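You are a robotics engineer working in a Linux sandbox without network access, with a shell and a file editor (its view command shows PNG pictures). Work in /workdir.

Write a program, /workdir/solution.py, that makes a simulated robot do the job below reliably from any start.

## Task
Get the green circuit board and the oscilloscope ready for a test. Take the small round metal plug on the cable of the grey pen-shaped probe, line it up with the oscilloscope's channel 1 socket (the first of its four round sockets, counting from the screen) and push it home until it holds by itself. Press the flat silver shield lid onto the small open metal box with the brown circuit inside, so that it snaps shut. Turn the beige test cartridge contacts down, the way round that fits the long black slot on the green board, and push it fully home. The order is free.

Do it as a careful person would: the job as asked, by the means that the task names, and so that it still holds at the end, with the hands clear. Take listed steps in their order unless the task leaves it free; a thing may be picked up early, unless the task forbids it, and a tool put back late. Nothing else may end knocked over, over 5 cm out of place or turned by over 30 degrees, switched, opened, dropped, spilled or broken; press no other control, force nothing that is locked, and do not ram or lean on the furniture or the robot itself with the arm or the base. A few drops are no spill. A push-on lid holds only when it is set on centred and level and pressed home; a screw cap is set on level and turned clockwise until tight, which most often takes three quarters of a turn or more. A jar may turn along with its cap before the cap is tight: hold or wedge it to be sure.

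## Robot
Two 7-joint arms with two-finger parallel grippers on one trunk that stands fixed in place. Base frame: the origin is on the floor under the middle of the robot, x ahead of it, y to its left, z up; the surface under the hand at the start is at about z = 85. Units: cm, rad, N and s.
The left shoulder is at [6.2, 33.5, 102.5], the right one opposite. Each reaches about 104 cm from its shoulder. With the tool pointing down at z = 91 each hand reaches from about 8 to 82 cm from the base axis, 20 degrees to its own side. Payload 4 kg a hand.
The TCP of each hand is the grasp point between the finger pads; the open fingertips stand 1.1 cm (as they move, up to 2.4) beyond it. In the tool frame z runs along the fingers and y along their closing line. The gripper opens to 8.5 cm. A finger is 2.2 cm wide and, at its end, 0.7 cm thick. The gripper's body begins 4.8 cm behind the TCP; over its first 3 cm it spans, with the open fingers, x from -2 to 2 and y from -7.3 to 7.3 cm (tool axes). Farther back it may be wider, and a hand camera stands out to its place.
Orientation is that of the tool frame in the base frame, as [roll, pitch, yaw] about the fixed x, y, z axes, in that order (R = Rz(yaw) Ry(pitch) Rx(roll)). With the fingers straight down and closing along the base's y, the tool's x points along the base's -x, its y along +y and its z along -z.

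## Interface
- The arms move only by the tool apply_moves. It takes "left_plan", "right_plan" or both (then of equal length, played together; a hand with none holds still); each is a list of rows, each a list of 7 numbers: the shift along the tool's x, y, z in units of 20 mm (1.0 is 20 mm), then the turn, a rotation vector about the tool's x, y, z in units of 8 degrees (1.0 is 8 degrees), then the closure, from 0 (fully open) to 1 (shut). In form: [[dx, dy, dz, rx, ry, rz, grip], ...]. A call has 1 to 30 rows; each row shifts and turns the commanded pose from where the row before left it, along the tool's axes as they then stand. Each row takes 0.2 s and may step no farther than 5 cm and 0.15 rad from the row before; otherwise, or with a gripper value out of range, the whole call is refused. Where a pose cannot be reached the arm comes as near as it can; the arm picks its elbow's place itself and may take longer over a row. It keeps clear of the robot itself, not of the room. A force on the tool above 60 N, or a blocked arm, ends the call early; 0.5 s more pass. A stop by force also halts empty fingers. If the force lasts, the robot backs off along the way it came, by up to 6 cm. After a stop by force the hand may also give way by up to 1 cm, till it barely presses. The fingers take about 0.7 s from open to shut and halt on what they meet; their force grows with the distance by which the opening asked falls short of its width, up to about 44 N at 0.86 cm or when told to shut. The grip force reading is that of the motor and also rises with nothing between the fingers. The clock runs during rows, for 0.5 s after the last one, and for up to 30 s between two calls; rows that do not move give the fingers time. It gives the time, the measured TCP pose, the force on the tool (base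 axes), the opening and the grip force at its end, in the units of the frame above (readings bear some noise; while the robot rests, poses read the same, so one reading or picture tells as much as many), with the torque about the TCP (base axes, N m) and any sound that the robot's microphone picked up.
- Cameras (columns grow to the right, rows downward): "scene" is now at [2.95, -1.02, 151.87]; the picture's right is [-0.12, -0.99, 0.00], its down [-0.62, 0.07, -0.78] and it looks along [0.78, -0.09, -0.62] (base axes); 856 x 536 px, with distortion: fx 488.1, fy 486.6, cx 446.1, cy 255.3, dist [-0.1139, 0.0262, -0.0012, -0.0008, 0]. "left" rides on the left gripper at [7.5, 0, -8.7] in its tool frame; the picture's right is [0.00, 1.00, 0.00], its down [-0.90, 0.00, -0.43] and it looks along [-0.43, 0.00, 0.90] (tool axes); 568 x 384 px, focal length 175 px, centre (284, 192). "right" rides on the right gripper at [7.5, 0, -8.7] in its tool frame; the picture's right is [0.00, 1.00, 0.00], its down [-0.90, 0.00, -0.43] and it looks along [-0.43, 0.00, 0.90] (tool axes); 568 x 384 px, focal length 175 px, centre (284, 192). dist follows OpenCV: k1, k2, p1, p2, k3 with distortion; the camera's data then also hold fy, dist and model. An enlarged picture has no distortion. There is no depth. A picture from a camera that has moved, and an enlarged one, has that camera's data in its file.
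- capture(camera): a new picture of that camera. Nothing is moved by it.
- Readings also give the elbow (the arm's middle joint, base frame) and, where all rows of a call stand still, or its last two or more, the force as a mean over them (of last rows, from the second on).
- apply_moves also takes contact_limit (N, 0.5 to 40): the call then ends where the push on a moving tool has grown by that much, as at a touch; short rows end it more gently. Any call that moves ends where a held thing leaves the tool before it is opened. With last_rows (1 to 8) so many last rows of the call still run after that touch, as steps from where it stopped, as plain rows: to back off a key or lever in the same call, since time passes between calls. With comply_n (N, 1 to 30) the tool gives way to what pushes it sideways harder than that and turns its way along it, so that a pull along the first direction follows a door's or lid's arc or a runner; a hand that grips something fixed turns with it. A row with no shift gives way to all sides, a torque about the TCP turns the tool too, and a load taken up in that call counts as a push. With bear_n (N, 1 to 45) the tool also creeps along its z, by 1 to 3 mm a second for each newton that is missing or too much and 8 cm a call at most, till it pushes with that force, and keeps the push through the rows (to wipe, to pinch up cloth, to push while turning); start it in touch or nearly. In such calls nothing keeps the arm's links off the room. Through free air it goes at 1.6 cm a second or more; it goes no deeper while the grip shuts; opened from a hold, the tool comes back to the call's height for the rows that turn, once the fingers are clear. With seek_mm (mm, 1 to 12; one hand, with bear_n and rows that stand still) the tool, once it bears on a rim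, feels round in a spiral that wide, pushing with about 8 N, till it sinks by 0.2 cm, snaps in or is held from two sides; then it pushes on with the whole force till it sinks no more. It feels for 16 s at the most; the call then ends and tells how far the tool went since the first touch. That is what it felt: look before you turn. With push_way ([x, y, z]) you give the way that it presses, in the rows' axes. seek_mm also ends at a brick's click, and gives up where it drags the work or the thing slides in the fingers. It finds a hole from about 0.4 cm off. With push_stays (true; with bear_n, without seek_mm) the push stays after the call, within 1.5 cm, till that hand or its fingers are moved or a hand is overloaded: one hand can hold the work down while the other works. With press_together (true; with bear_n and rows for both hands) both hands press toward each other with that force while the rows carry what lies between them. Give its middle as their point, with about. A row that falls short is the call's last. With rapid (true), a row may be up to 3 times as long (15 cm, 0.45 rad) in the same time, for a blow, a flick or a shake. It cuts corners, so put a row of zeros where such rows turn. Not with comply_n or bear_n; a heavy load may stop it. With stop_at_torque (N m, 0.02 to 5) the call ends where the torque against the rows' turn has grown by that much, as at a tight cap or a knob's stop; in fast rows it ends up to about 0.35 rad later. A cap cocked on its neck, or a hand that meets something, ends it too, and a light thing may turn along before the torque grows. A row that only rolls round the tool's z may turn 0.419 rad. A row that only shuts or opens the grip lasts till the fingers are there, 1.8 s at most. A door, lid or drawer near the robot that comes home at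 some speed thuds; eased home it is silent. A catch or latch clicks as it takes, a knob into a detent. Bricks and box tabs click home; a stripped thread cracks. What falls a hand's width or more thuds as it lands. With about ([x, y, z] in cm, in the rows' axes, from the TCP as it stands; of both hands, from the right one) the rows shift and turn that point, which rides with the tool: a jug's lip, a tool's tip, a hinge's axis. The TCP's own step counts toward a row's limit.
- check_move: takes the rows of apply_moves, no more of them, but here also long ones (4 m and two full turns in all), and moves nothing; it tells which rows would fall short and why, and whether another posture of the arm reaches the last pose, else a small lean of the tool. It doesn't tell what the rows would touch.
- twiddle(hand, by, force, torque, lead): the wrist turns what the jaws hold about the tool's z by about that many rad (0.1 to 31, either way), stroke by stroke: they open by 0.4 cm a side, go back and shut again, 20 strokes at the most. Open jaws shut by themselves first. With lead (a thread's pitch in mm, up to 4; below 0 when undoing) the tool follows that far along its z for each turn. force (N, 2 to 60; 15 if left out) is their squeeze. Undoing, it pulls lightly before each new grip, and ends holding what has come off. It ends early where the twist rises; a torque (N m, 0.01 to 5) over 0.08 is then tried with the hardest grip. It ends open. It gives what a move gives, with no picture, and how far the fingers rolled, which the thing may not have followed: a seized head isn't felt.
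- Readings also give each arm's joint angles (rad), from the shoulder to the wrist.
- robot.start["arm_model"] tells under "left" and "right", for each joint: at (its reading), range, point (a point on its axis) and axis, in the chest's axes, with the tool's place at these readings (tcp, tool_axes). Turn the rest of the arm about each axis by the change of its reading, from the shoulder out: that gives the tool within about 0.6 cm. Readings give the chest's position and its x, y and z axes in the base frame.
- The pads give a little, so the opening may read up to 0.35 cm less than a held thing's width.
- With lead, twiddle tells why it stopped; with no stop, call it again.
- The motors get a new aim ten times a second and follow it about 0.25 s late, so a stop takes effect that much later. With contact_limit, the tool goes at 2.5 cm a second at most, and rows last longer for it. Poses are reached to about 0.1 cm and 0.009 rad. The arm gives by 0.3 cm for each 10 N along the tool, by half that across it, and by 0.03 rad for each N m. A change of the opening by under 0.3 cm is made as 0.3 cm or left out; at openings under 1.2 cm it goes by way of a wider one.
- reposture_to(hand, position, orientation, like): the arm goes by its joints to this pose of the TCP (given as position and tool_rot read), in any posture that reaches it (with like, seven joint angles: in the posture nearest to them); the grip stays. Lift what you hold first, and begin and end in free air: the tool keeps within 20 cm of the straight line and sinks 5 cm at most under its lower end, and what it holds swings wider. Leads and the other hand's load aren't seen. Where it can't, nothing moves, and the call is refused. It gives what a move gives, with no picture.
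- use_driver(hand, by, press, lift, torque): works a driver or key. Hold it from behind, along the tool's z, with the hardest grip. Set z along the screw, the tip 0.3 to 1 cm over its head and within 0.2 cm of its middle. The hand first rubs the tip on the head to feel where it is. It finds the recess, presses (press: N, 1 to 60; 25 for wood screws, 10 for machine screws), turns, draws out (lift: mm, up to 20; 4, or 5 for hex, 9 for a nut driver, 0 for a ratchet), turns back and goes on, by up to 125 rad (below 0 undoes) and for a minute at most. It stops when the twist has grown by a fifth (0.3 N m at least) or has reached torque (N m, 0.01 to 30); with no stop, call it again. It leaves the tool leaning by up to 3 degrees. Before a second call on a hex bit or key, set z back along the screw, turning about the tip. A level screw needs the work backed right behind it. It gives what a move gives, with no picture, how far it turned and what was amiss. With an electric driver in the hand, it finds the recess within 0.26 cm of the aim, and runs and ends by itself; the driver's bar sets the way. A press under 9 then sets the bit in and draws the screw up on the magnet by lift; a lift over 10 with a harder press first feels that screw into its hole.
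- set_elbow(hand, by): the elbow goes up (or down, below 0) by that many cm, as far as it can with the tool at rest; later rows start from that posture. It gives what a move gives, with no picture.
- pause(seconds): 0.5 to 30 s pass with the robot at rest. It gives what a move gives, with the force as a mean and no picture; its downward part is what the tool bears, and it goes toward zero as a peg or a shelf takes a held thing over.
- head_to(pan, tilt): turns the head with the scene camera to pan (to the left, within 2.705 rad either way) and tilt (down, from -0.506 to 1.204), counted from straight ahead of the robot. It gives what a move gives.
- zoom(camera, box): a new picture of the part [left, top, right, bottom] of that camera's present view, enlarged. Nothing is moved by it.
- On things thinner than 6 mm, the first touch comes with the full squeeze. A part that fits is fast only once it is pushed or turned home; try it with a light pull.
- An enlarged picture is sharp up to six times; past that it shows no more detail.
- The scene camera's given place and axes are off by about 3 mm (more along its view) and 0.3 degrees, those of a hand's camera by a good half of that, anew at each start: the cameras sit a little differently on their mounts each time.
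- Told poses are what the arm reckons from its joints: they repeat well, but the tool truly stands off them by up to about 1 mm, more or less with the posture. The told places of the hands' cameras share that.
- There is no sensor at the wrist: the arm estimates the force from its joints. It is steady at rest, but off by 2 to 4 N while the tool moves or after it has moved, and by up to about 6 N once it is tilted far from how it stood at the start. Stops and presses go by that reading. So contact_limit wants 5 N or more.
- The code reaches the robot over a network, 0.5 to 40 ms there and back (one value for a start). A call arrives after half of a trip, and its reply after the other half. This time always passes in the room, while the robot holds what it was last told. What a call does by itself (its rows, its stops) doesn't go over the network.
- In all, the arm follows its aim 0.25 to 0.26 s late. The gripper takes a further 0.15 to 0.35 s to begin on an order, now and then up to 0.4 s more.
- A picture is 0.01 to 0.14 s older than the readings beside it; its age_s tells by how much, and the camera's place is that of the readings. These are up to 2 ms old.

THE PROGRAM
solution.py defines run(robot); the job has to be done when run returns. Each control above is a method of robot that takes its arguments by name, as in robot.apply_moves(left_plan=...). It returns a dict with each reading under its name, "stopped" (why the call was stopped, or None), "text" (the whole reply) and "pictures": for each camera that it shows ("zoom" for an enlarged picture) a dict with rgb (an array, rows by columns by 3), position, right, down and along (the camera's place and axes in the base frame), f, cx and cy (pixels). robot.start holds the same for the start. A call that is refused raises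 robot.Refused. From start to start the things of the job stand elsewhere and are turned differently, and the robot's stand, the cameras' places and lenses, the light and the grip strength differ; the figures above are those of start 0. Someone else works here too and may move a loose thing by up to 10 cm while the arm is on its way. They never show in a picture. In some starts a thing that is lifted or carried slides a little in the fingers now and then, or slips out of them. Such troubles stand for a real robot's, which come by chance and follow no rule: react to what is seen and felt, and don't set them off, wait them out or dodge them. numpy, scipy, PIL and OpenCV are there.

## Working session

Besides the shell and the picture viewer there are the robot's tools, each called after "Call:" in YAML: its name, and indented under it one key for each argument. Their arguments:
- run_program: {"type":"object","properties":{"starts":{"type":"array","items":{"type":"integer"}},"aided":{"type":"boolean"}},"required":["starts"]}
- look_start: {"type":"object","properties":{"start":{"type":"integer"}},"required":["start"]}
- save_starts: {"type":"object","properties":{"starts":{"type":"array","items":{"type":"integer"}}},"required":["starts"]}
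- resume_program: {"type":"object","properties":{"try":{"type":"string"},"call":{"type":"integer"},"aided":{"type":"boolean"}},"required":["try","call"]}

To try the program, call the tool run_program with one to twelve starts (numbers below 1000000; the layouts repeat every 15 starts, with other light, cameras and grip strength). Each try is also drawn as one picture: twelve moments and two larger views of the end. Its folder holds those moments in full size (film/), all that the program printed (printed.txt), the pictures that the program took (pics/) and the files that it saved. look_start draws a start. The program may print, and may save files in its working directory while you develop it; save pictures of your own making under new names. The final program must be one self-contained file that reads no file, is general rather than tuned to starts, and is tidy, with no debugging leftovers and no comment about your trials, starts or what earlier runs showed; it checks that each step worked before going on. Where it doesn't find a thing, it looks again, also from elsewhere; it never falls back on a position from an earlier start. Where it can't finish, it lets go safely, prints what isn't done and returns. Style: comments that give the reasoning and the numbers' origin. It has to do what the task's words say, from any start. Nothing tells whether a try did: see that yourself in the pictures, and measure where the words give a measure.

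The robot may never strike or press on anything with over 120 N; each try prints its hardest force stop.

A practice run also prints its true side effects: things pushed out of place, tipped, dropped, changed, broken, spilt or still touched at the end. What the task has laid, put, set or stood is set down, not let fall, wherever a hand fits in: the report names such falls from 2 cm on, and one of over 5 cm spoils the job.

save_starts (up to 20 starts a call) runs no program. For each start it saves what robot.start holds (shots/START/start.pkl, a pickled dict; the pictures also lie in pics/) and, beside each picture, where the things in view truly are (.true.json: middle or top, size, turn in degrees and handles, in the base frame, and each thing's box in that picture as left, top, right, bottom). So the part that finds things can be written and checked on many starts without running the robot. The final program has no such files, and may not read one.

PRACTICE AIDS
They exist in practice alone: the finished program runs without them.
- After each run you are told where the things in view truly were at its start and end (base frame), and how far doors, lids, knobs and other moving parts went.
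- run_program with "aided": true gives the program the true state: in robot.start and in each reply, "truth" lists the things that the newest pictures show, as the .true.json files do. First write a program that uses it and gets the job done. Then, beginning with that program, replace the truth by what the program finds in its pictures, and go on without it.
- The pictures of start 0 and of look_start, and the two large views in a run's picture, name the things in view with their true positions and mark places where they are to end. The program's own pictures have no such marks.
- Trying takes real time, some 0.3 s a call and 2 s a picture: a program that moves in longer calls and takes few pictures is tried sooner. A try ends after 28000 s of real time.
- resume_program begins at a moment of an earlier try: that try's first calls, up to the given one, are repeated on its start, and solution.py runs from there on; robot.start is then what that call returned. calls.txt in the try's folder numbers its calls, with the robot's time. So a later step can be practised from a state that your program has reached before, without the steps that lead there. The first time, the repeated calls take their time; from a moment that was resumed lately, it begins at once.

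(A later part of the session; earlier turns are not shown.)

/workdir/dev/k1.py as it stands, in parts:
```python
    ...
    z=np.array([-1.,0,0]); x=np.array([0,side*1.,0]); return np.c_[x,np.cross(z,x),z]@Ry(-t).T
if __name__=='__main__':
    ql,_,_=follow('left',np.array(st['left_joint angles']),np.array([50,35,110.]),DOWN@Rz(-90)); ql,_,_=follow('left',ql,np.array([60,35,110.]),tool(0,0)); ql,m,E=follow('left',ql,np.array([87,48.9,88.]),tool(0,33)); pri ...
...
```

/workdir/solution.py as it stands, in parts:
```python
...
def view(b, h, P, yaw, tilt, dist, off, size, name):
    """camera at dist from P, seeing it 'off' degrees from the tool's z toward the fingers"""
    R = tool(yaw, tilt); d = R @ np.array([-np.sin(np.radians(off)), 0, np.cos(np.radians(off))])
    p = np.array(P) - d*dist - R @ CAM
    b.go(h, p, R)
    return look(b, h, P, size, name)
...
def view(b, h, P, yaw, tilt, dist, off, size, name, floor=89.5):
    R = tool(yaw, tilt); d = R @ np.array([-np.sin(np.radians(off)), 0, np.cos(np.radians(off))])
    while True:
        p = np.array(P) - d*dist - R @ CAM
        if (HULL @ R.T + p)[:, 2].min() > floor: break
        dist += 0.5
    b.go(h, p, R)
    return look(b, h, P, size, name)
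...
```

```bash
cd /workdir; cat > dev/p1_core.py <<'EOF'
import cv2
import numpy as np
from scipy.ndimage import gaussian_filter1d, map_coordinates
from scipy.optimize import least_squares
from scipy.spatial.transform import Rotation

# ---------------------------------------------------------------------------
# Geometry. A pose is a 4 x 4 matrix; lengths are in cm, angles in degrees.
# ---------------------------------------------------------------------------

X, Y, Z = np.eye(3)
TABLE = 85.0   # the bench top, from the robot's description
MAT = 85.2     # the top of the cutting mat that lies on it
inv = np.linalg.inv
norm = np.linalg.norm


def shift(*by):
    pose = np.eye(4)
    pose[:3, 3] = np.hstack(by)
    return pose


def turn(vector):
    pose = np.eye(4)
    pose[:3, :3] = cv2.Rodrigues(np.radians(np.asarray(vector, float)))[0]
    return pose


def axes(x, z):
    pose = np.eye(4)
    pose[:3, :3] = np.c_[x, np.cross(z, x), z]
    return pose


def place(pose):
    return pose[:3, 3].copy()


def carried(pose, points):
    return np.asarray(points, float) @ pose[:3, :3].T + pose[:3, 3]


def turn_between(a, b):
    """The rotation vector from pose a to pose b, in the axes of a."""
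    return np.degrees(Rotation.from_matrix(a[:3, :3].T @ b[:3, :3]).as_rotvec())


def heading(vector):
    return np.degrees(np.arctan2(vector[1], vector[0]))


def wrapped(angle):
    return (angle + 180) % 360 - 180


def tool(yaw=0.0, tilt=0.0):
    """Fingers down, the camera on the side `yaw`, then leaning toward that side."""
    return turn(yaw * Z) @ axes(X, -Z) @ turn(tilt * Y)


# ---------------------------------------------------------------------------
# Pictures
# ---------------------------------------------------------------------------

class View:
    """An undistorted picture with the pose of its camera (right, down, along)."""

    def __init__(self, picture, pose=None):
        if pose is None:
            pose = shift(picture["position"])
            pose[:3, :3] = np.c_[picture["right"], picture["down"], picture["along"]]
        self.pose = pose
        self.rgb = np.asarray(picture["rgb"], np.float32)
        self.f = picture["f"]
        self.centre = np.array([picture["cx"], picture["cy"]], float)

    def depth(self, points):
        return (points - self.pose[:3, 3]) @ self.pose[:3, 2]

    def pixels(self, points):
        """Array indices (column, row); the camera counts from the pixels' corners."""
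        local = (points - self.pose[:3, 3]) @ self.pose[:3, :3]
        return self.centre - 0.5 + self.f * local[..., :2] / np.maximum(local[..., 2:], 0.1)

    def holds(self, pixels, margin=0):
        size = np.array(self.rgb.shape[1::-1])
        return ((pixels >= margin) & (pixels <= size - 1 - margin)).all(-1)


# ---------------------------------------------------------------------------
# The robot
# ---------------------------------------------------------------------------

OPEN = 8.53                          # the opening that the open gripper reads
HAND_PICTURE = np.array([568, 384])  # the hand cameras, from the description
HAND_FOCAL = 175.0
HAND_CAMERA = shift(7.5, 0, -8.7) @ turn(-25.51 * Y) @ axes(Y, Z)
WRIST = 30.95                        # from the TCP back to the wrist's joint (arm model)
ARM = 73.4                           # from the shoulder to that joint, stretched


def fingertips(opening):
    """How far the tips stand beyond the TCP: they swing on 5.7 cm links."""
    return 1.15 + 5.26 * (np.sqrt(1 - (0.659 - (OPEN - opening) / 11.43) ** 2) - 0.752)


class Hand:
    """One arm. Rows count from the commanded pose, which `aim` keeps track of."""

    def __init__(self, rig, name, side):
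        self.rig, self.name, self.side = rig, name, side
        self.shoulder = np.array([6.2, 33.5 * side, 102.5])
        self.camera = HAND_CAMERA
        self.aim = self.pose
        self.closure = 0.0

    def reading(self, what):
        return self.rig.readings[f"{self.name}_{what}"]

    @property
    def pose(self):
        pose = shift(self.reading("position"))
        pose[:3, :3] = Rotation.from_euler("xyz", self.reading("tool_rot")).as_matrix()
        return pose

    @property
    def force(self):
        return np.array(self.reading("wrist_force"))

    def swing_and_yaw(self, pose):
        """Split an orientation into a lean from straight down and a yaw.

        The last joint is mid-range when the camera faces away from the shoulder
        and ends short of half a turn either way, so the yaw counts from there.
        """
        axis = np.cross(-Z, pose[:3, 2])
        swing = axis / max(norm(axis), 1e-9) * np.degrees(np.arctan2(norm(axis), -pose[2, 2]))
        outward = heading(place(pose) - self.shoulder)
        twist = wrapped(heading((turn(-swing) @ pose)[:3, 0]) - outward)
        return swing, outward + twist, twist

    def strain(self, pose):
        """Under 1 where the arm has the pose well in reach, and less in the middle."""
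        stretch = norm(carried(pose, -WRIST * Z) - self.shoulder)
        return max(abs(stretch - 50) / (ARM - 0.5 - 50), abs(self.swing_and_yaw(pose)[2]) / 150)

    def rows_to(self, goal, step):
        """Rows along a straight line that never wind the wrist past its end."""
        start, end = (np.hstack([*self.swing_and_yaw(pose)[:2], place(pose)])
                      for pose in (self.aim, goal))

        def path(count):
            mixes = np.linspace(start, end, count + 1)
            return [shift(mix[4:]) @ turn(mix[:3]) @ tool(mix[3]) for mix in mixes]

        trial = path(10)
        angle = 10 * max(norm(turn_between(a, b)) for a, b in zip(trial, trial[1:]))
        # 7.5 degrees a row keeps under the limit of 0.15 rad.
        poses = path(int(max(norm(end[4:] - start[4:]) / step, angle / 7.5)) + 1)
        return [[*place(inv(a) @ b) / 2, *turn_between(a, b) / 8, self.closure]
                for a, b in zip(poses, poses[1:])]

    def play(self, rows, **options):
        """Run the rows; tell why they were stopped, or None."""
        for first in range(0, len(rows), 30):
            plan = {f"{self.name}_plan": np.array(rows[first:first + 30], float).tolist()}
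            stopped = self.rig.call("apply_moves", **plan, **options)["stopped"]
            if stopped:
                self.aim = self.pose
                return stopped
        return None

    def rest(self, count=1):
        return [[0, 0, 0, 0, 0, 0, self.closure]] * count

    def push_to(self, goal, step=0.2, **options):
        """Command a pose that the tool may not get to, as when it presses."""
        rows = self.rows_to(goal, step) + self.rest()
        self.aim = goal
        return self.play(rows, **options)

    def move(self, goal, step=4.0, **options):
        """Move through free air.

        What is left between the aim and the tool is partly the joints' friction
        (under 1 mm) and partly an error in the tracked aim, so the aim takes over
        most of it, and all of a gap that friction cannot explain.
        """
        stopped = self.push_to(goal, step, **options)
        gap, twist = place(inv(self.aim) @ self.pose), turn_between(self.aim, self.pose)
        share = 0.6 if norm(gap) < 0.25 else 1.0
        self.aim = self.aim @ shift(share * gap) @ turn(share * twist)
        return stopped

    def open_to(self, opening):
        self.closure = float(np.clip(1 - opening / OPEN, 0, 1))
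        self.play(self.rest())

    def look(self, point, span):
        """An enlarged picture about `span` cm high round a point."""
        pose = self.pose @ self.camera
        local = carried(inv(pose), point)
        centre = HAND_PICTURE / 2 + HAND_FOCAL * local[:2] / local[2]
        half = HAND_PICTURE / 2 * np.clip(HAND_FOCAL * span / local[2] / HAND_PICTURE[1], 1 / 6, 1)
        centre = np.clip(centre, half, HAND_PICTURE - half)
        return View(self.rig.zoom(self.name, centre, half), pose)


class Rig:
    """The robot with its latest readings."""

    def __init__(self, robot):
        self.robot = robot
        self.readings = robot.start
        head = robot.start["pictures"]["scene"]
        self.head_place = np.array(head["position"])
        self.head_centre = np.array([head["cx"], head["cy"]])
        self.head_half = np.array(head["rgb"].shape[1::-1]) / 2
        self.head_focal = head["f"]
        self.left, self.right = Hand(self, "left", 1), Hand(self, "right", -1)

    def call(self, control, **arguments):
        self.readings = getattr(self.robot, control)(**arguments)
        return self.readings

    def zoom(self, camera, centre, half):
        box = [int(round(value)) for value in (*(centre - half), *(centre + half))]
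        return self.robot.zoom(camera=camera, box=box)["pictures"]["zoom"]

    def look(self, point, span):
        """Turn the head to a point; an enlarged picture about `span` cm high."""
        way = point - self.head_place
        self.call("head_to", pan=float(np.arctan2(way[1], way[0])),
                  tilt=float(min(np.arctan2(-way[2], norm(way[:2])), 1.2)))
        half = self.head_half * np.clip(self.head_focal * span / 2 / norm(way) / self.head_half[1], 1 / 6, 0.85)
        return View(self.zoom("scene", self.head_centre, half))
EOF
cat > dev/c1.py <<'EOF'

import pickle
def keep(rig, name, view):
    st = {k: v for k, v in rig.readings.items() if k not in ('pictures', 'text', 'arm_model', 'truth')}
    pickle.dump(dict(rgb=view.rgb.astype(np.uint8), f=view.f, cx=view.centre[0], cy=view.centre[1], pose=view.pose, state=st), open(f'v_{name}.pkl', 'wb'))
def run(robot):
    rig = Rig(robot); L, R = rig.left, rig.right
    T = {t['name']: t for t in robot.start['truth']}
    def go(h, goal):
        s = h.move(goal); e = norm(place(h.pose)-place(goal))
        if s or e > .3 or 'reach' in rig.readings['text']: print('!!', h.name, place(goal).round(1), s, e, [l for l in rig.readings['text'].split('\n') if 'reach' in l])
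    for h in (L, R):
        go(h, shift(38, 35*h.side, 112) @ tool(0, 35))
        keep(rig, 'fingers_'+h.name, h.look(carried(h.pose, [0, 0, -.5]), 8.5))
        go(h, shift(28, 55*h.side, 115) @ tool(30*h.side, 10))
    for i, (pan, tilt) in enumerate([(p, t) for t in (39, 57) for p in (-34, 0, 34)]):
        d = (turn(pan*Z) @ turn(tilt*Y))[:3, 0]
        keep(rig, f'tile{i}', rig.look(rig.head_place+100*d, 46))
    dy = T['oscilloscope']['centre'][1]-7.8
    lid = shift(72.48, 37.41+dy, 85.6); cart = shift(87.74, 48.89+dy, 85.9); plug = shift(70.66, -54+dy, 85.75); sock = shift(89.95, 5.87+dy, 88.42)
    b = T['modulator box']; box = shift(*b['centre'][:2], 87.4) @ turn((b['yaw']+180)*Z)
    b = T['circuit board']; slot = shift(*b['centre'][:2], 87.15) @ turn((b['yaw']+90)*Z) @ shift(-6.57, -.87, 0)
    pickle.dump(dict(lid=lid, cart=cart, plug=plug, sock=sock, box=box, slot=slot), open('v_truth.pkl', 'wb'))
    go(L, shift(55, 37+dy, 104) @ tool(0, 0))
    go(L, lid @ shift(-5, 0, 9) @ tool(0, 0)); keep(rig, 'lid_a', L.look(place(lid), 14))
    go(L, lid @ shift(0, 0, 4.5) @ tool(0, 0)); keep(rig, 'lid_b', L.look(place(lid), 8))
    go(L, lid @ shift(0, 0, 10) @ tool(0, 0))
    pl = min([box @ shift(0, 0, 6) @ tool(a, 0) @ shift(-6, 0, 0) for a in (-90, 90)], key=L.strain)
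    go(L, pl); keep(rig, 'box_a', L.look(place(box), 14)); keep(rig, 'box_b', L.look(place(box), 9))
    go(L, shift(0, 0, 8) @ pl)
    go(L, cart @ shift(-.4, 0, 1.37) @ tool(0, 35) @ shift(0, -1, -10)); keep(rig, 'cart_a', L.look(place(cart), 14))
    go(L, cart @ shift(-.4, 0, 1.37) @ tool(0, 35) @ shift(0, -.5, -4.5)); keep(rig, 'cart_b', L.look(place(cart)-[.7, 0, 0], 9))
    go(L, shift(55, 45, 108) @ tool(0, 20))
    go(R, shift(50, -25, 110) @ tool(0, 10))
    pl = min([slot @ shift(0, 0, 9.5) @ tool(a, t) @ shift(-3, 0, 0) for a in (-90, 90) for t in (0, 10, 20)], key=lambda p: R.strain(p)+.3*norm(p[:2, 2]))
    go(R, pl); keep(rig, 'slot_a', R.look(place(slot), 14)); keep(rig, 'slot_b', R.look(place(slot), 6))
    go(R, shift(0, 0, 3) @ pl)
    go(R, sock @ shift(-14, 0, 9) @ tool(0, 55)); keep(rig, 'sock_a', R.look(place(sock)-[0, 5, 0], 13))
    go(R, sock @ shift(-10, 0, 8) @ tool(0, 55)); keep(rig, 'sock_b', R.look(place(sock)-[0, 5, 0], 10)); keep(rig, 'sock_c', R.look(place(sock), 5))
    go(R, shift(55, -10, 108) @ tool(0, 50)); go(R, shift(55, -48+dy, 106) @ tool(0, 50))
    go(R, plug @ shift(-1, 0, 1.9) @ tool(0, 50) @ shift(0, 0, -9)); keep(rig, 'plug_a', R.look(place(plug), 14))
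    go(R, plug @ shift(-1, 0, 1.9) @ tool(0, 50) @ shift(0, 0, -4)); keep(rig, 'plug_b', R.look(place(plug)+[.7, 0, 0], 7))
    print([k for k in rig.readings])
EOF
cat dev/p1_core.py dev/c1.py > solution.py; python3 - <<'EOF'
exec(open('/workdir/dev/p1_core.py').read())
print(HAND_CAMERA.round(4)); print(tool(0,30).round(3))
import pickle
class Rb: start=pickle.load(open('/workdir/shots/0/start.pkl','rb'))
rig=Rig(Rb)
for h in (rig.left,rig.right):
    print(h.swing_and_yaw(h.pose)); r=np.array(h.rows_to(shift(38,35*h.side,112)@tool(0,35),4)); print(len(r),np.radians(norm(r[:,3:6],axis=1).max()*8))
EOF
```

```text
[[ 0.     -0.9025 -0.4307  7.5   ]
 [ 1.      0.      0.      0.    ]
 [ 0.     -0.4307  0.9025 -8.7   ]
 [ 0.      0.      0.      1.    ]]
[[ 0.866  0.     0.5    0.   ]
 [ 0.    -1.     0.     0.   ]
 [ 0.5    0.    -0.866  0.   ]
 [ 0.     0.     0.     1.   ]]
(array([ 2.33392260e-02, -1.38320777e-05,  0.00000000e+00]), np.float64(-180.03395654940846), np.float64(-150.3885831502805))
25 0.12804233810998172
(array([ 0.03390989, -0.11460537,  0.        ]), np.float64(179.97669472645708), np.float64(143.20276463539568))
25 0.12797609645426122
```

Call:
run_program:
  starts: [3,4,8,10]
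  aided: true

```text
start 3: the program ran to its end; ended at 66 s after 49 calls; force stops 0; side effects: none; picture: runs/017_start3/film.png
truly, at the start (base frame, cm): probe plug middle [71.3, -54.0, 85.7], turned -90.0 degrees; oscilloscope middle [96.7, 7.8, 94.3], turned -90.0 degrees; modulator box middle [48.9, 9.5, 86.4], turned 100.0 degrees; circuit board middle [66.7, 5.6, 86.3], turned -90.0 degrees; scrap tin middle [48.5, -14.0, 87.0], turned -90.0 degrees
truly, at the end (base frame, cm): probe plug middle [71.3, -54.0, 85.7], turned -90.0 degrees; oscilloscope middle [96.7, 7.8, 94.3], turned -90.0 degrees; modulator box middle [48.9, 9.5, 86.4], turned 100.0 degrees; circuit board middle [66.7, 5.6, 86.3], turned -90.0 degrees; flux brush middle [59.8, -61.0, 86.0], turned 0.0 degrees; solder wick spool middle [75.0, -50.5, 85.4], turned -90.0 degrees; probe cable middle [58.8, -47.8, 85.2]; insulating tape middle [76.0, -61.0, 85.9], turned -90.0 degrees; cotton swab middle [67.4, -66.6, 85.2], turned -71.0 degrees; oscilloscope probe middle [67.6, -41.0, 85.5], turned 0.0 degrees; cotton swab middle [68.8, -67.0, 85.2], turned -78.0 degrees; cotton swab middle [70.2, -67.6, 85.2], turned -87.0 degrees; new capacitor middle [80.1, -53.5, 85.5], turned 180.0 degrees; new capacitor middle [80.2, -50.8, 85.5], turned 162.0 degrees; new capacitor middle [80.1, -48.4, 85.5], turned -171.0 degrees; new capacitor middle [80.1, -45.6, 85.5], turned 171.0 degrees
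truly, parts that move: board power switch slides from 0 (shut) to 5 (open) mm: 0 at the start, 0 to 0 on the way, 0 at the end; output button slides from 0 (shut) to 2 (open) mm: -0 at the start, -0 to -0 on the way, -0 at the end; channel switch slides from 0 (shut) to 4 (open) mm: 0 at the start, 0 to 0 on the way, 0 at the end; voltage dial turns from 0 (shut) to 270 (open) degrees: 0 at the start, 0 to 0 on the way, 0 at the end; power supply switch turns from 0 (shut) to 24 (open) degrees: -0 at the start, -0 to -0 on the way, -0 at the end; reset button slides from 0 (shut) to 2 (open) mm: -0 at the start, -0 to -0 on the way, -0 at the end; volts knob turns from 0 (shut) to 270 (open) degrees: 0 at the start, 0 to 0 on the way, 0 at the end; timebase knob turns from 0 (shut) to 270 (open) degrees: 0 at the start, 0 to 0 on the way, 0 at the end
['stopped', 'text', 'time', 'left_position', 'left_tool_rot', 'left_wrist_force', 'left_wrist_torque', 'left_opening', 'left_grip_force', 'left_joint angles', 'left_elbow', 'right_position', 'right_tool_rot', 'right_wrist_force', 'right_wrist_torque', 'right_opening', 'right_grip_force', 'right_joint angles', 'right_elbow', "right joints allow a turn about the tool's z of", 'chest position', 'chest axes', 'head pan, tilt', 'truth', 'pictures']

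start 4: the program ran to its end; ended at 61 s after 49 calls; force stops 0; side effects: none; picture: runs/017_start4/film.png
truly, at the start (base frame, cm): probe plug middle [71.3, -54.0, 85.7], turned -90.0 degrees; oscilloscope middle [96.6, 7.8, 94.3], turned -90.0 degrees; modulator box middle [47.4, 6.1, 86.4], turned 178.0 degrees; circuit board middle [75.7, 7.9, 86.3], turned 6.0 degrees; scrap tin middle [48.5, -14.0, 87.0], turned -90.0 degrees; power connector middle [54.7, 14.7, 86.2], turned -161.0 degrees
truly, at the end (base frame, cm): probe plug middle [71.3, -54.0, 85.7], turned -90.0 degrees; oscilloscope middle [96.6, 7.8, 94.3], turned -90.0 degrees; modulator box middle [47.4, 6.1, 86.4], turned 178.0 degrees; circuit board middle [75.7, 7.9, 86.3], turned 6.0 degrees; flux brush middle [59.8, -61.0, 86.0], turned 0.0 degrees; solder wick spool middle [75.0, -50.5, 85.4], turned -90.0 degrees; probe cable middle [58.9, -47.8, 85.2]; insulating tape middle [76.0, -61.0, 85.9], turned -90.0 degrees; oscilloscope probe middle [67.6, -41.0, 85.5], turned 0.0 degrees; cotton swab middle [67.4, -66.6, 85.2], turned -71.0 degrees; cotton swab middle [68.8, -67.0, 85.2], turned -78.0 degrees; cotton swab middle [70.2, -67.6, 85.2], turned -87.0 degrees; new capacitor middle [80.1, -53.5, 85.5], turned 180.0 degrees; new capacitor middle [80.2, -50.8, 85.5], turned 162.0 degrees; new capacitor middle [80.2, -48.4, 85.5], turned -171.0 degrees; new capacitor middle [80.2, -45.6, 85.5], turned 171.0 degrees
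truly, parts that move: output button slides from 0 (shut) to 2 (open) mm: -0 at the start, -0 to -0 on the way, -0 at the end; voltage dial turns from 0 (shut) to 270 (open) degrees: 0 at the start, 0 to 0 on the way, 0 at the end; channel switch slides from 0 (shut) to 4 (open) mm: -0 at the start, -0 to -0 on the way, -0 at the end; extractor switch turns from 0 (shut) to 24 (open) degrees: -0 at the start, -0 to -0 on the way, -0 at the end; volts knob turns from 0 (shut) to 270 (open) degrees: 0 at the start, 0 to 0 on the way, 0 at the end; timebase knob turns from 0 (shut) to 270 (open) degrees: 0 at the start, 0 to 0 on the way, 0 at the end; auto button slides from 0 (shut) to 2 (open) mm: -0 at the start, -0 to -0 on the way, -0 at the end; trigger level knob turns from 0 (shut) to 270 (open) degrees: 135 at the start, 135 to 135 on the way, 135 at the end
['stopped', 'text', 'time', 'left_position', 'left_tool_rot', 'left_wrist_force', 'left_wrist_torque', 'left_opening', 'left_grip_force', 'left_joint angles', 'left_elbow', 'right_position', 'right_tool_rot', 'right_wrist_force', 'right_wrist_torque', 'right_opening', 'right_grip_force', 'right_joint angles', 'right_elbow', "right joints allow a turn about the tool's z of", 'chest position', 'chest axes', 'head pan, tilt', 'truth', 'pictures']

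start 8: the program ran to its end; ended at 64 s after 49 calls; force stops 0; side effects: none; picture: runs/017_start8/film.png
truly, at the start (base frame, cm): probe plug middle [71.3, -64.0, 85.7], turned -90.0 degrees; oscilloscope middle [96.6, -2.2, 94.3], turned -90.0 degrees; modulator box middle [47.7, 23.2, 86.4], turned 67.0 degrees; circuit board middle [66.7, -4.4, 86.3], turned -90.0 degrees; scrap tin middle [48.5, -24.0, 87.0], turned -90.0 degrees
truly, at the end (base frame, cm): probe plug middle [71.3, -64.0, 85.7], turned -90.0 degrees; oscilloscope middle [96.6, -2.2, 94.3], turned -90.0 degrees; modulator box middle [51.5, 19.2, 86.4], turned 71.0 degrees; circuit board middle [66.7, -4.4, 86.3], turned -90.0 degrees; flux brush middle [59.8, -71.0, 86.0], turned 0.0 degrees; solder wick spool middle [75.0, -60.5, 85.4], turned -90.0 degrees; probe cable middle [58.8, -57.8, 85.2]; insulating tape middle [76.0, -71.0, 85.9], turned -90.0 degrees; cotton swab middle [67.4, -76.6, 85.2], turned -71.0 degrees; oscilloscope probe middle [67.6, -51.0, 85.5], turned 0.0 degrees; cotton swab middle [68.8, -77.0, 85.2], turned -78.0 degrees; cotton swab middle [70.2, -77.6, 85.2], turned -87.0 degrees; new capacitor middle [80.1, -63.5, 85.5], turned 180.0 degrees; new capacitor middle [80.2, -60.8, 85.5], turned 162.0 degrees; new capacitor middle [80.1, -58.4, 85.5], turned -171.0 degrees; new capacitor middle [80.1, -55.6, 85.5], turned 171.0 degrees
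truly, parts that move: channel switch slides from 0 (shut) to 4 (open) mm: 0 at the start, 0 to 0 on the way, 0 at the end; output button slides from 0 (shut) to 2 (open) mm: -0 at the start, -0 to -0 on the way, -0 at the end; voltage dial turns from 0 (shut) to 270 (open) degrees: 0 at the start, 0 to 0 on the way, 0 at the end; extractor switch turns from 0 (shut) to 24 (open) degrees: -0 at the start, -0 to -0 on the way, -0 at the end; meter dial turns from 0 (shut) to 270 (open) degrees: 0 at the start, 0 to 0 on the way, 0 at the end; reset button slides from 0 (shut) to 2 (open) mm: -0 at the start, -0 to -0 on the way, -0 at the end; volts knob turns from 0 (shut) to 270 (open) degrees: 0 at the start, 0 to 0 on the way, 0 at the end; timebase knob turns from 0 (shut) to 270 (open) degrees: 0 at the start, 0 to 0 on the way, 0 at the end
['stopped', 'text', 'time', 'left_position', 'left_tool_rot', 'left_wrist_force', 'left_wrist_torque', 'left_opening', 'left_grip_force', 'left_joint angles', 'left_elbow', 'right_position', 'right_tool_rot', 'right_wrist_force', 'right_wrist_torque', 'right_opening', 'right_grip_force', 'right_joint angles', 'right_elbow', "right joints allow a turn about the tool's z of", 'chest position', 'chest axes', 'head pan, tilt', 'truth', 'pictures']

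start 10: the program ran to its end; ended at 63 s after 49 calls; force stops 0; side effects: none; picture: runs/017_start10/film.png
truly, at the start (base frame, cm): probe plug middle [71.3, -49.0, 85.7], turned -90.0 degrees; oscilloscope middle [96.7, 12.8, 94.3], turned -90.0 degrees; modulator box middle [63.7, 36.0, 86.4], turned 104.0 degrees; circuit board middle [66.7, 10.6, 86.3], turned -90.0 degrees; scrap tin middle [48.5, -9.0, 87.0], turned -90.0 degrees
truly, at the end (base frame, cm): probe plug middle [71.3, -49.0, 85.7], turned -90.0 degrees; oscilloscope middle [96.7, 12.8, 94.3], turned -90.0 degrees; modulator box middle [63.7, 36.0, 86.4], turned 104.0 degrees; circuit board middle [66.7, 10.6, 86.3], turned -90.0 degrees; flux brush middle [59.8, -56.0, 86.0], turned 0.0 degrees; solder wick spool middle [75.0, -45.5, 85.4], turned -90.0 degrees; probe cable middle [58.8, -42.8, 85.2]; insulating tape middle [76.0, -56.0, 85.9], turned -90.0 degrees; cotton swab middle [67.4, -61.6, 85.2], turned -71.0 degrees; oscilloscope probe middle [67.6, -36.0, 85.5], turned 0.0 degrees; cotton swab middle [68.8, -62.0, 85.2], turned -78.0 degrees; cotton swab middle [70.2, -62.6, 85.2], turned -87.0 degrees; new capacitor middle [80.1, -48.5, 85.5], turned 180.0 degrees; new capacitor middle [80.2, -45.8, 85.5], turned 162.0 degrees; new capacitor middle [80.1, -43.4, 85.5], turned -171.0 degrees; new capacitor middle [80.1, -40.6, 85.5], turned 171.0 degrees
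truly, parts that move: board power switch slides from 0 (shut) to 5 (open) mm: 0 at the start, 0 to 0 on the way, 0 at the end; output button slides from 0 (shut) to 2 (open) mm: -0 at the start, -0 to -0 on the way, -0 at the end; channel switch slides from 0 (shut) to 4 (open) mm: 0 at the start, 0 to 0 on the way, 0 at the end; voltage dial turns from 0 (shut) to 270 (open) degrees: 0 at the start, 0 to 0 on the way, 0 at the end; extractor switch turns from 0 (shut) to 24 (open) degrees: -0 at the start, -0 to -0 on the way, -0 at the end; reset button slides from 0 (shut) to 2 (open) mm: -0 at the start, -0 to -0 on the way, -0 at the end; volts knob turns from 0 (shut) to 270 (open) degrees: 0 at the start, 0 to 0 on the way, 0 at the end; timebase knob turns from 0 (shut) to 270 (open) degrees: 0 at the start, 0 to 0 on the way, 0 at the end
['stopped', 'text', 'time', 'left_position', 'left_tool_rot', 'left_wrist_force', 'left_wrist_torque', 'left_opening', 'left_grip_force', 'left_joint angles', 'left_elbow', 'right_position', 'right_tool_rot', 'right_wrist_force', 'right_wrist_torque', 'right_opening', 'right_grip_force', 'right_joint angles', 'right_elbow', "right joints allow a turn about the tool's z of", 'chest position', 'chest axes', 'head pan, tilt', 'truth', 'pictures']
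```

```bash
cd /workdir; ls runs
```

```text
002_start0
003_start0
004_start0
005_start0
006_start0
007_start0
008_start0
009_start0
010_start0
011_start0
012_start0
013_start0
014_start0
015_start0
016_start0
017_start10
017_start3
017_start4
017_start8
```

```bash
cd /workdir
cat > dev/vm.py <<'EOF'
import sys,pickle,cv2,numpy as np,glob
def mont(items,cols,w,fn='/workdir/view/m.png'):
    ims=[]
    for name,im in items:
        im=cv2.resize(np.ascontiguousarray(im).astype(np.uint8),(w,int(w*im.shape[0]/im.shape[1])),interpolation=cv2.INTER_AREA if w<im.shape[1] else cv2.INTER_CUBIC)[...,::-1].copy()
        cv2.putText(im,name,(3,13),0,.45,(0,0,0),3); cv2.putText(im,name,(3,13),0,.45,(0,255,255),1); ims.append(im)
    h=max(i.shape[0] for i in ims); ims=[np.pad(i,((0,h-i.shape[0]),(0,0),(0,0))) for i in ims]
    while len(ims)%cols: ims.append(ims[0]*0)
    cv2.imwrite(fn,np.vstack([np.hstack(ims[i:i+cols]) for i in range(0,len(ims),cols)]))
if __name__=='__main__':
    mont([(f.replace('runs/','').replace('.pkl',''),pickle.load(open(f,'rb'))['rgb']) for f in sys.argv[3:]],int(sys.argv[1]),int(sys.argv[2]))
EOF
python3 dev/vm.py 4 440 runs/017_start4/v_{tile?,fingers*,lid*,box*,cart*,slot*,sock*,plug*}.pkl
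```

```text
(no output)
```

View /workdir/view/m.png

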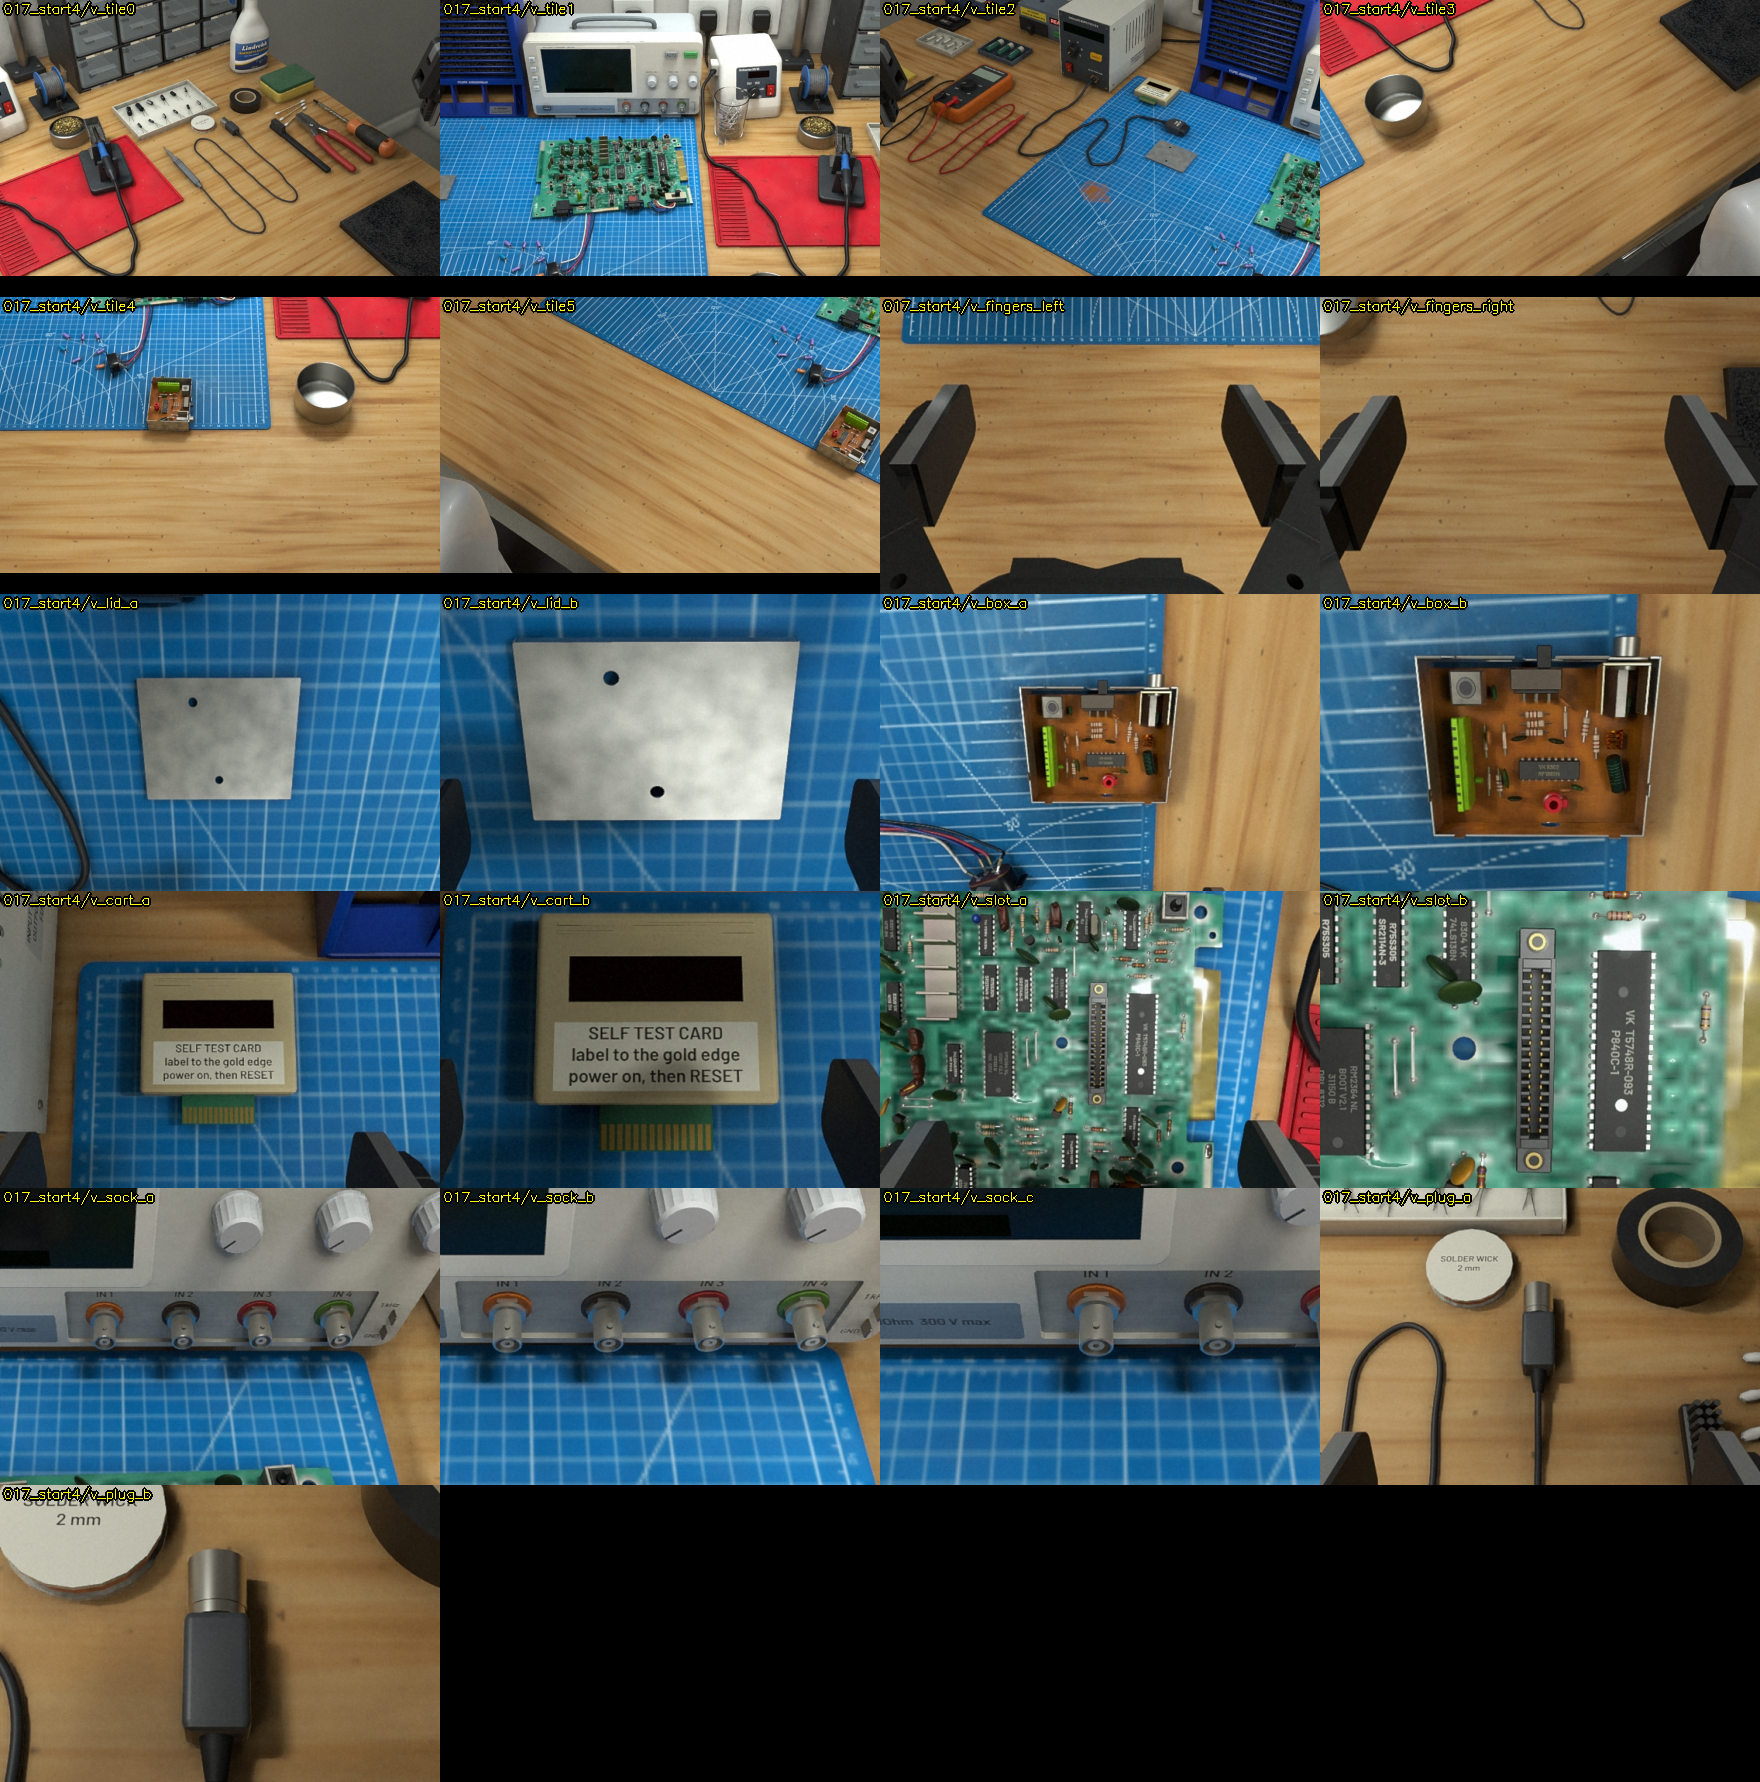

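```bash
cd /workdir; sed -i 's/\[0, 0, -.5\]), 8.5)/[0, 0, -.5]), 10)/; s/for t in (39, 57)/for t in (38, 54)/; s/^    print(\[k for k in rig.readings\])//' dev/c1.py; cat dev/p1_core.py dev/c1.py > solution.py
```

```text
(no output)
```

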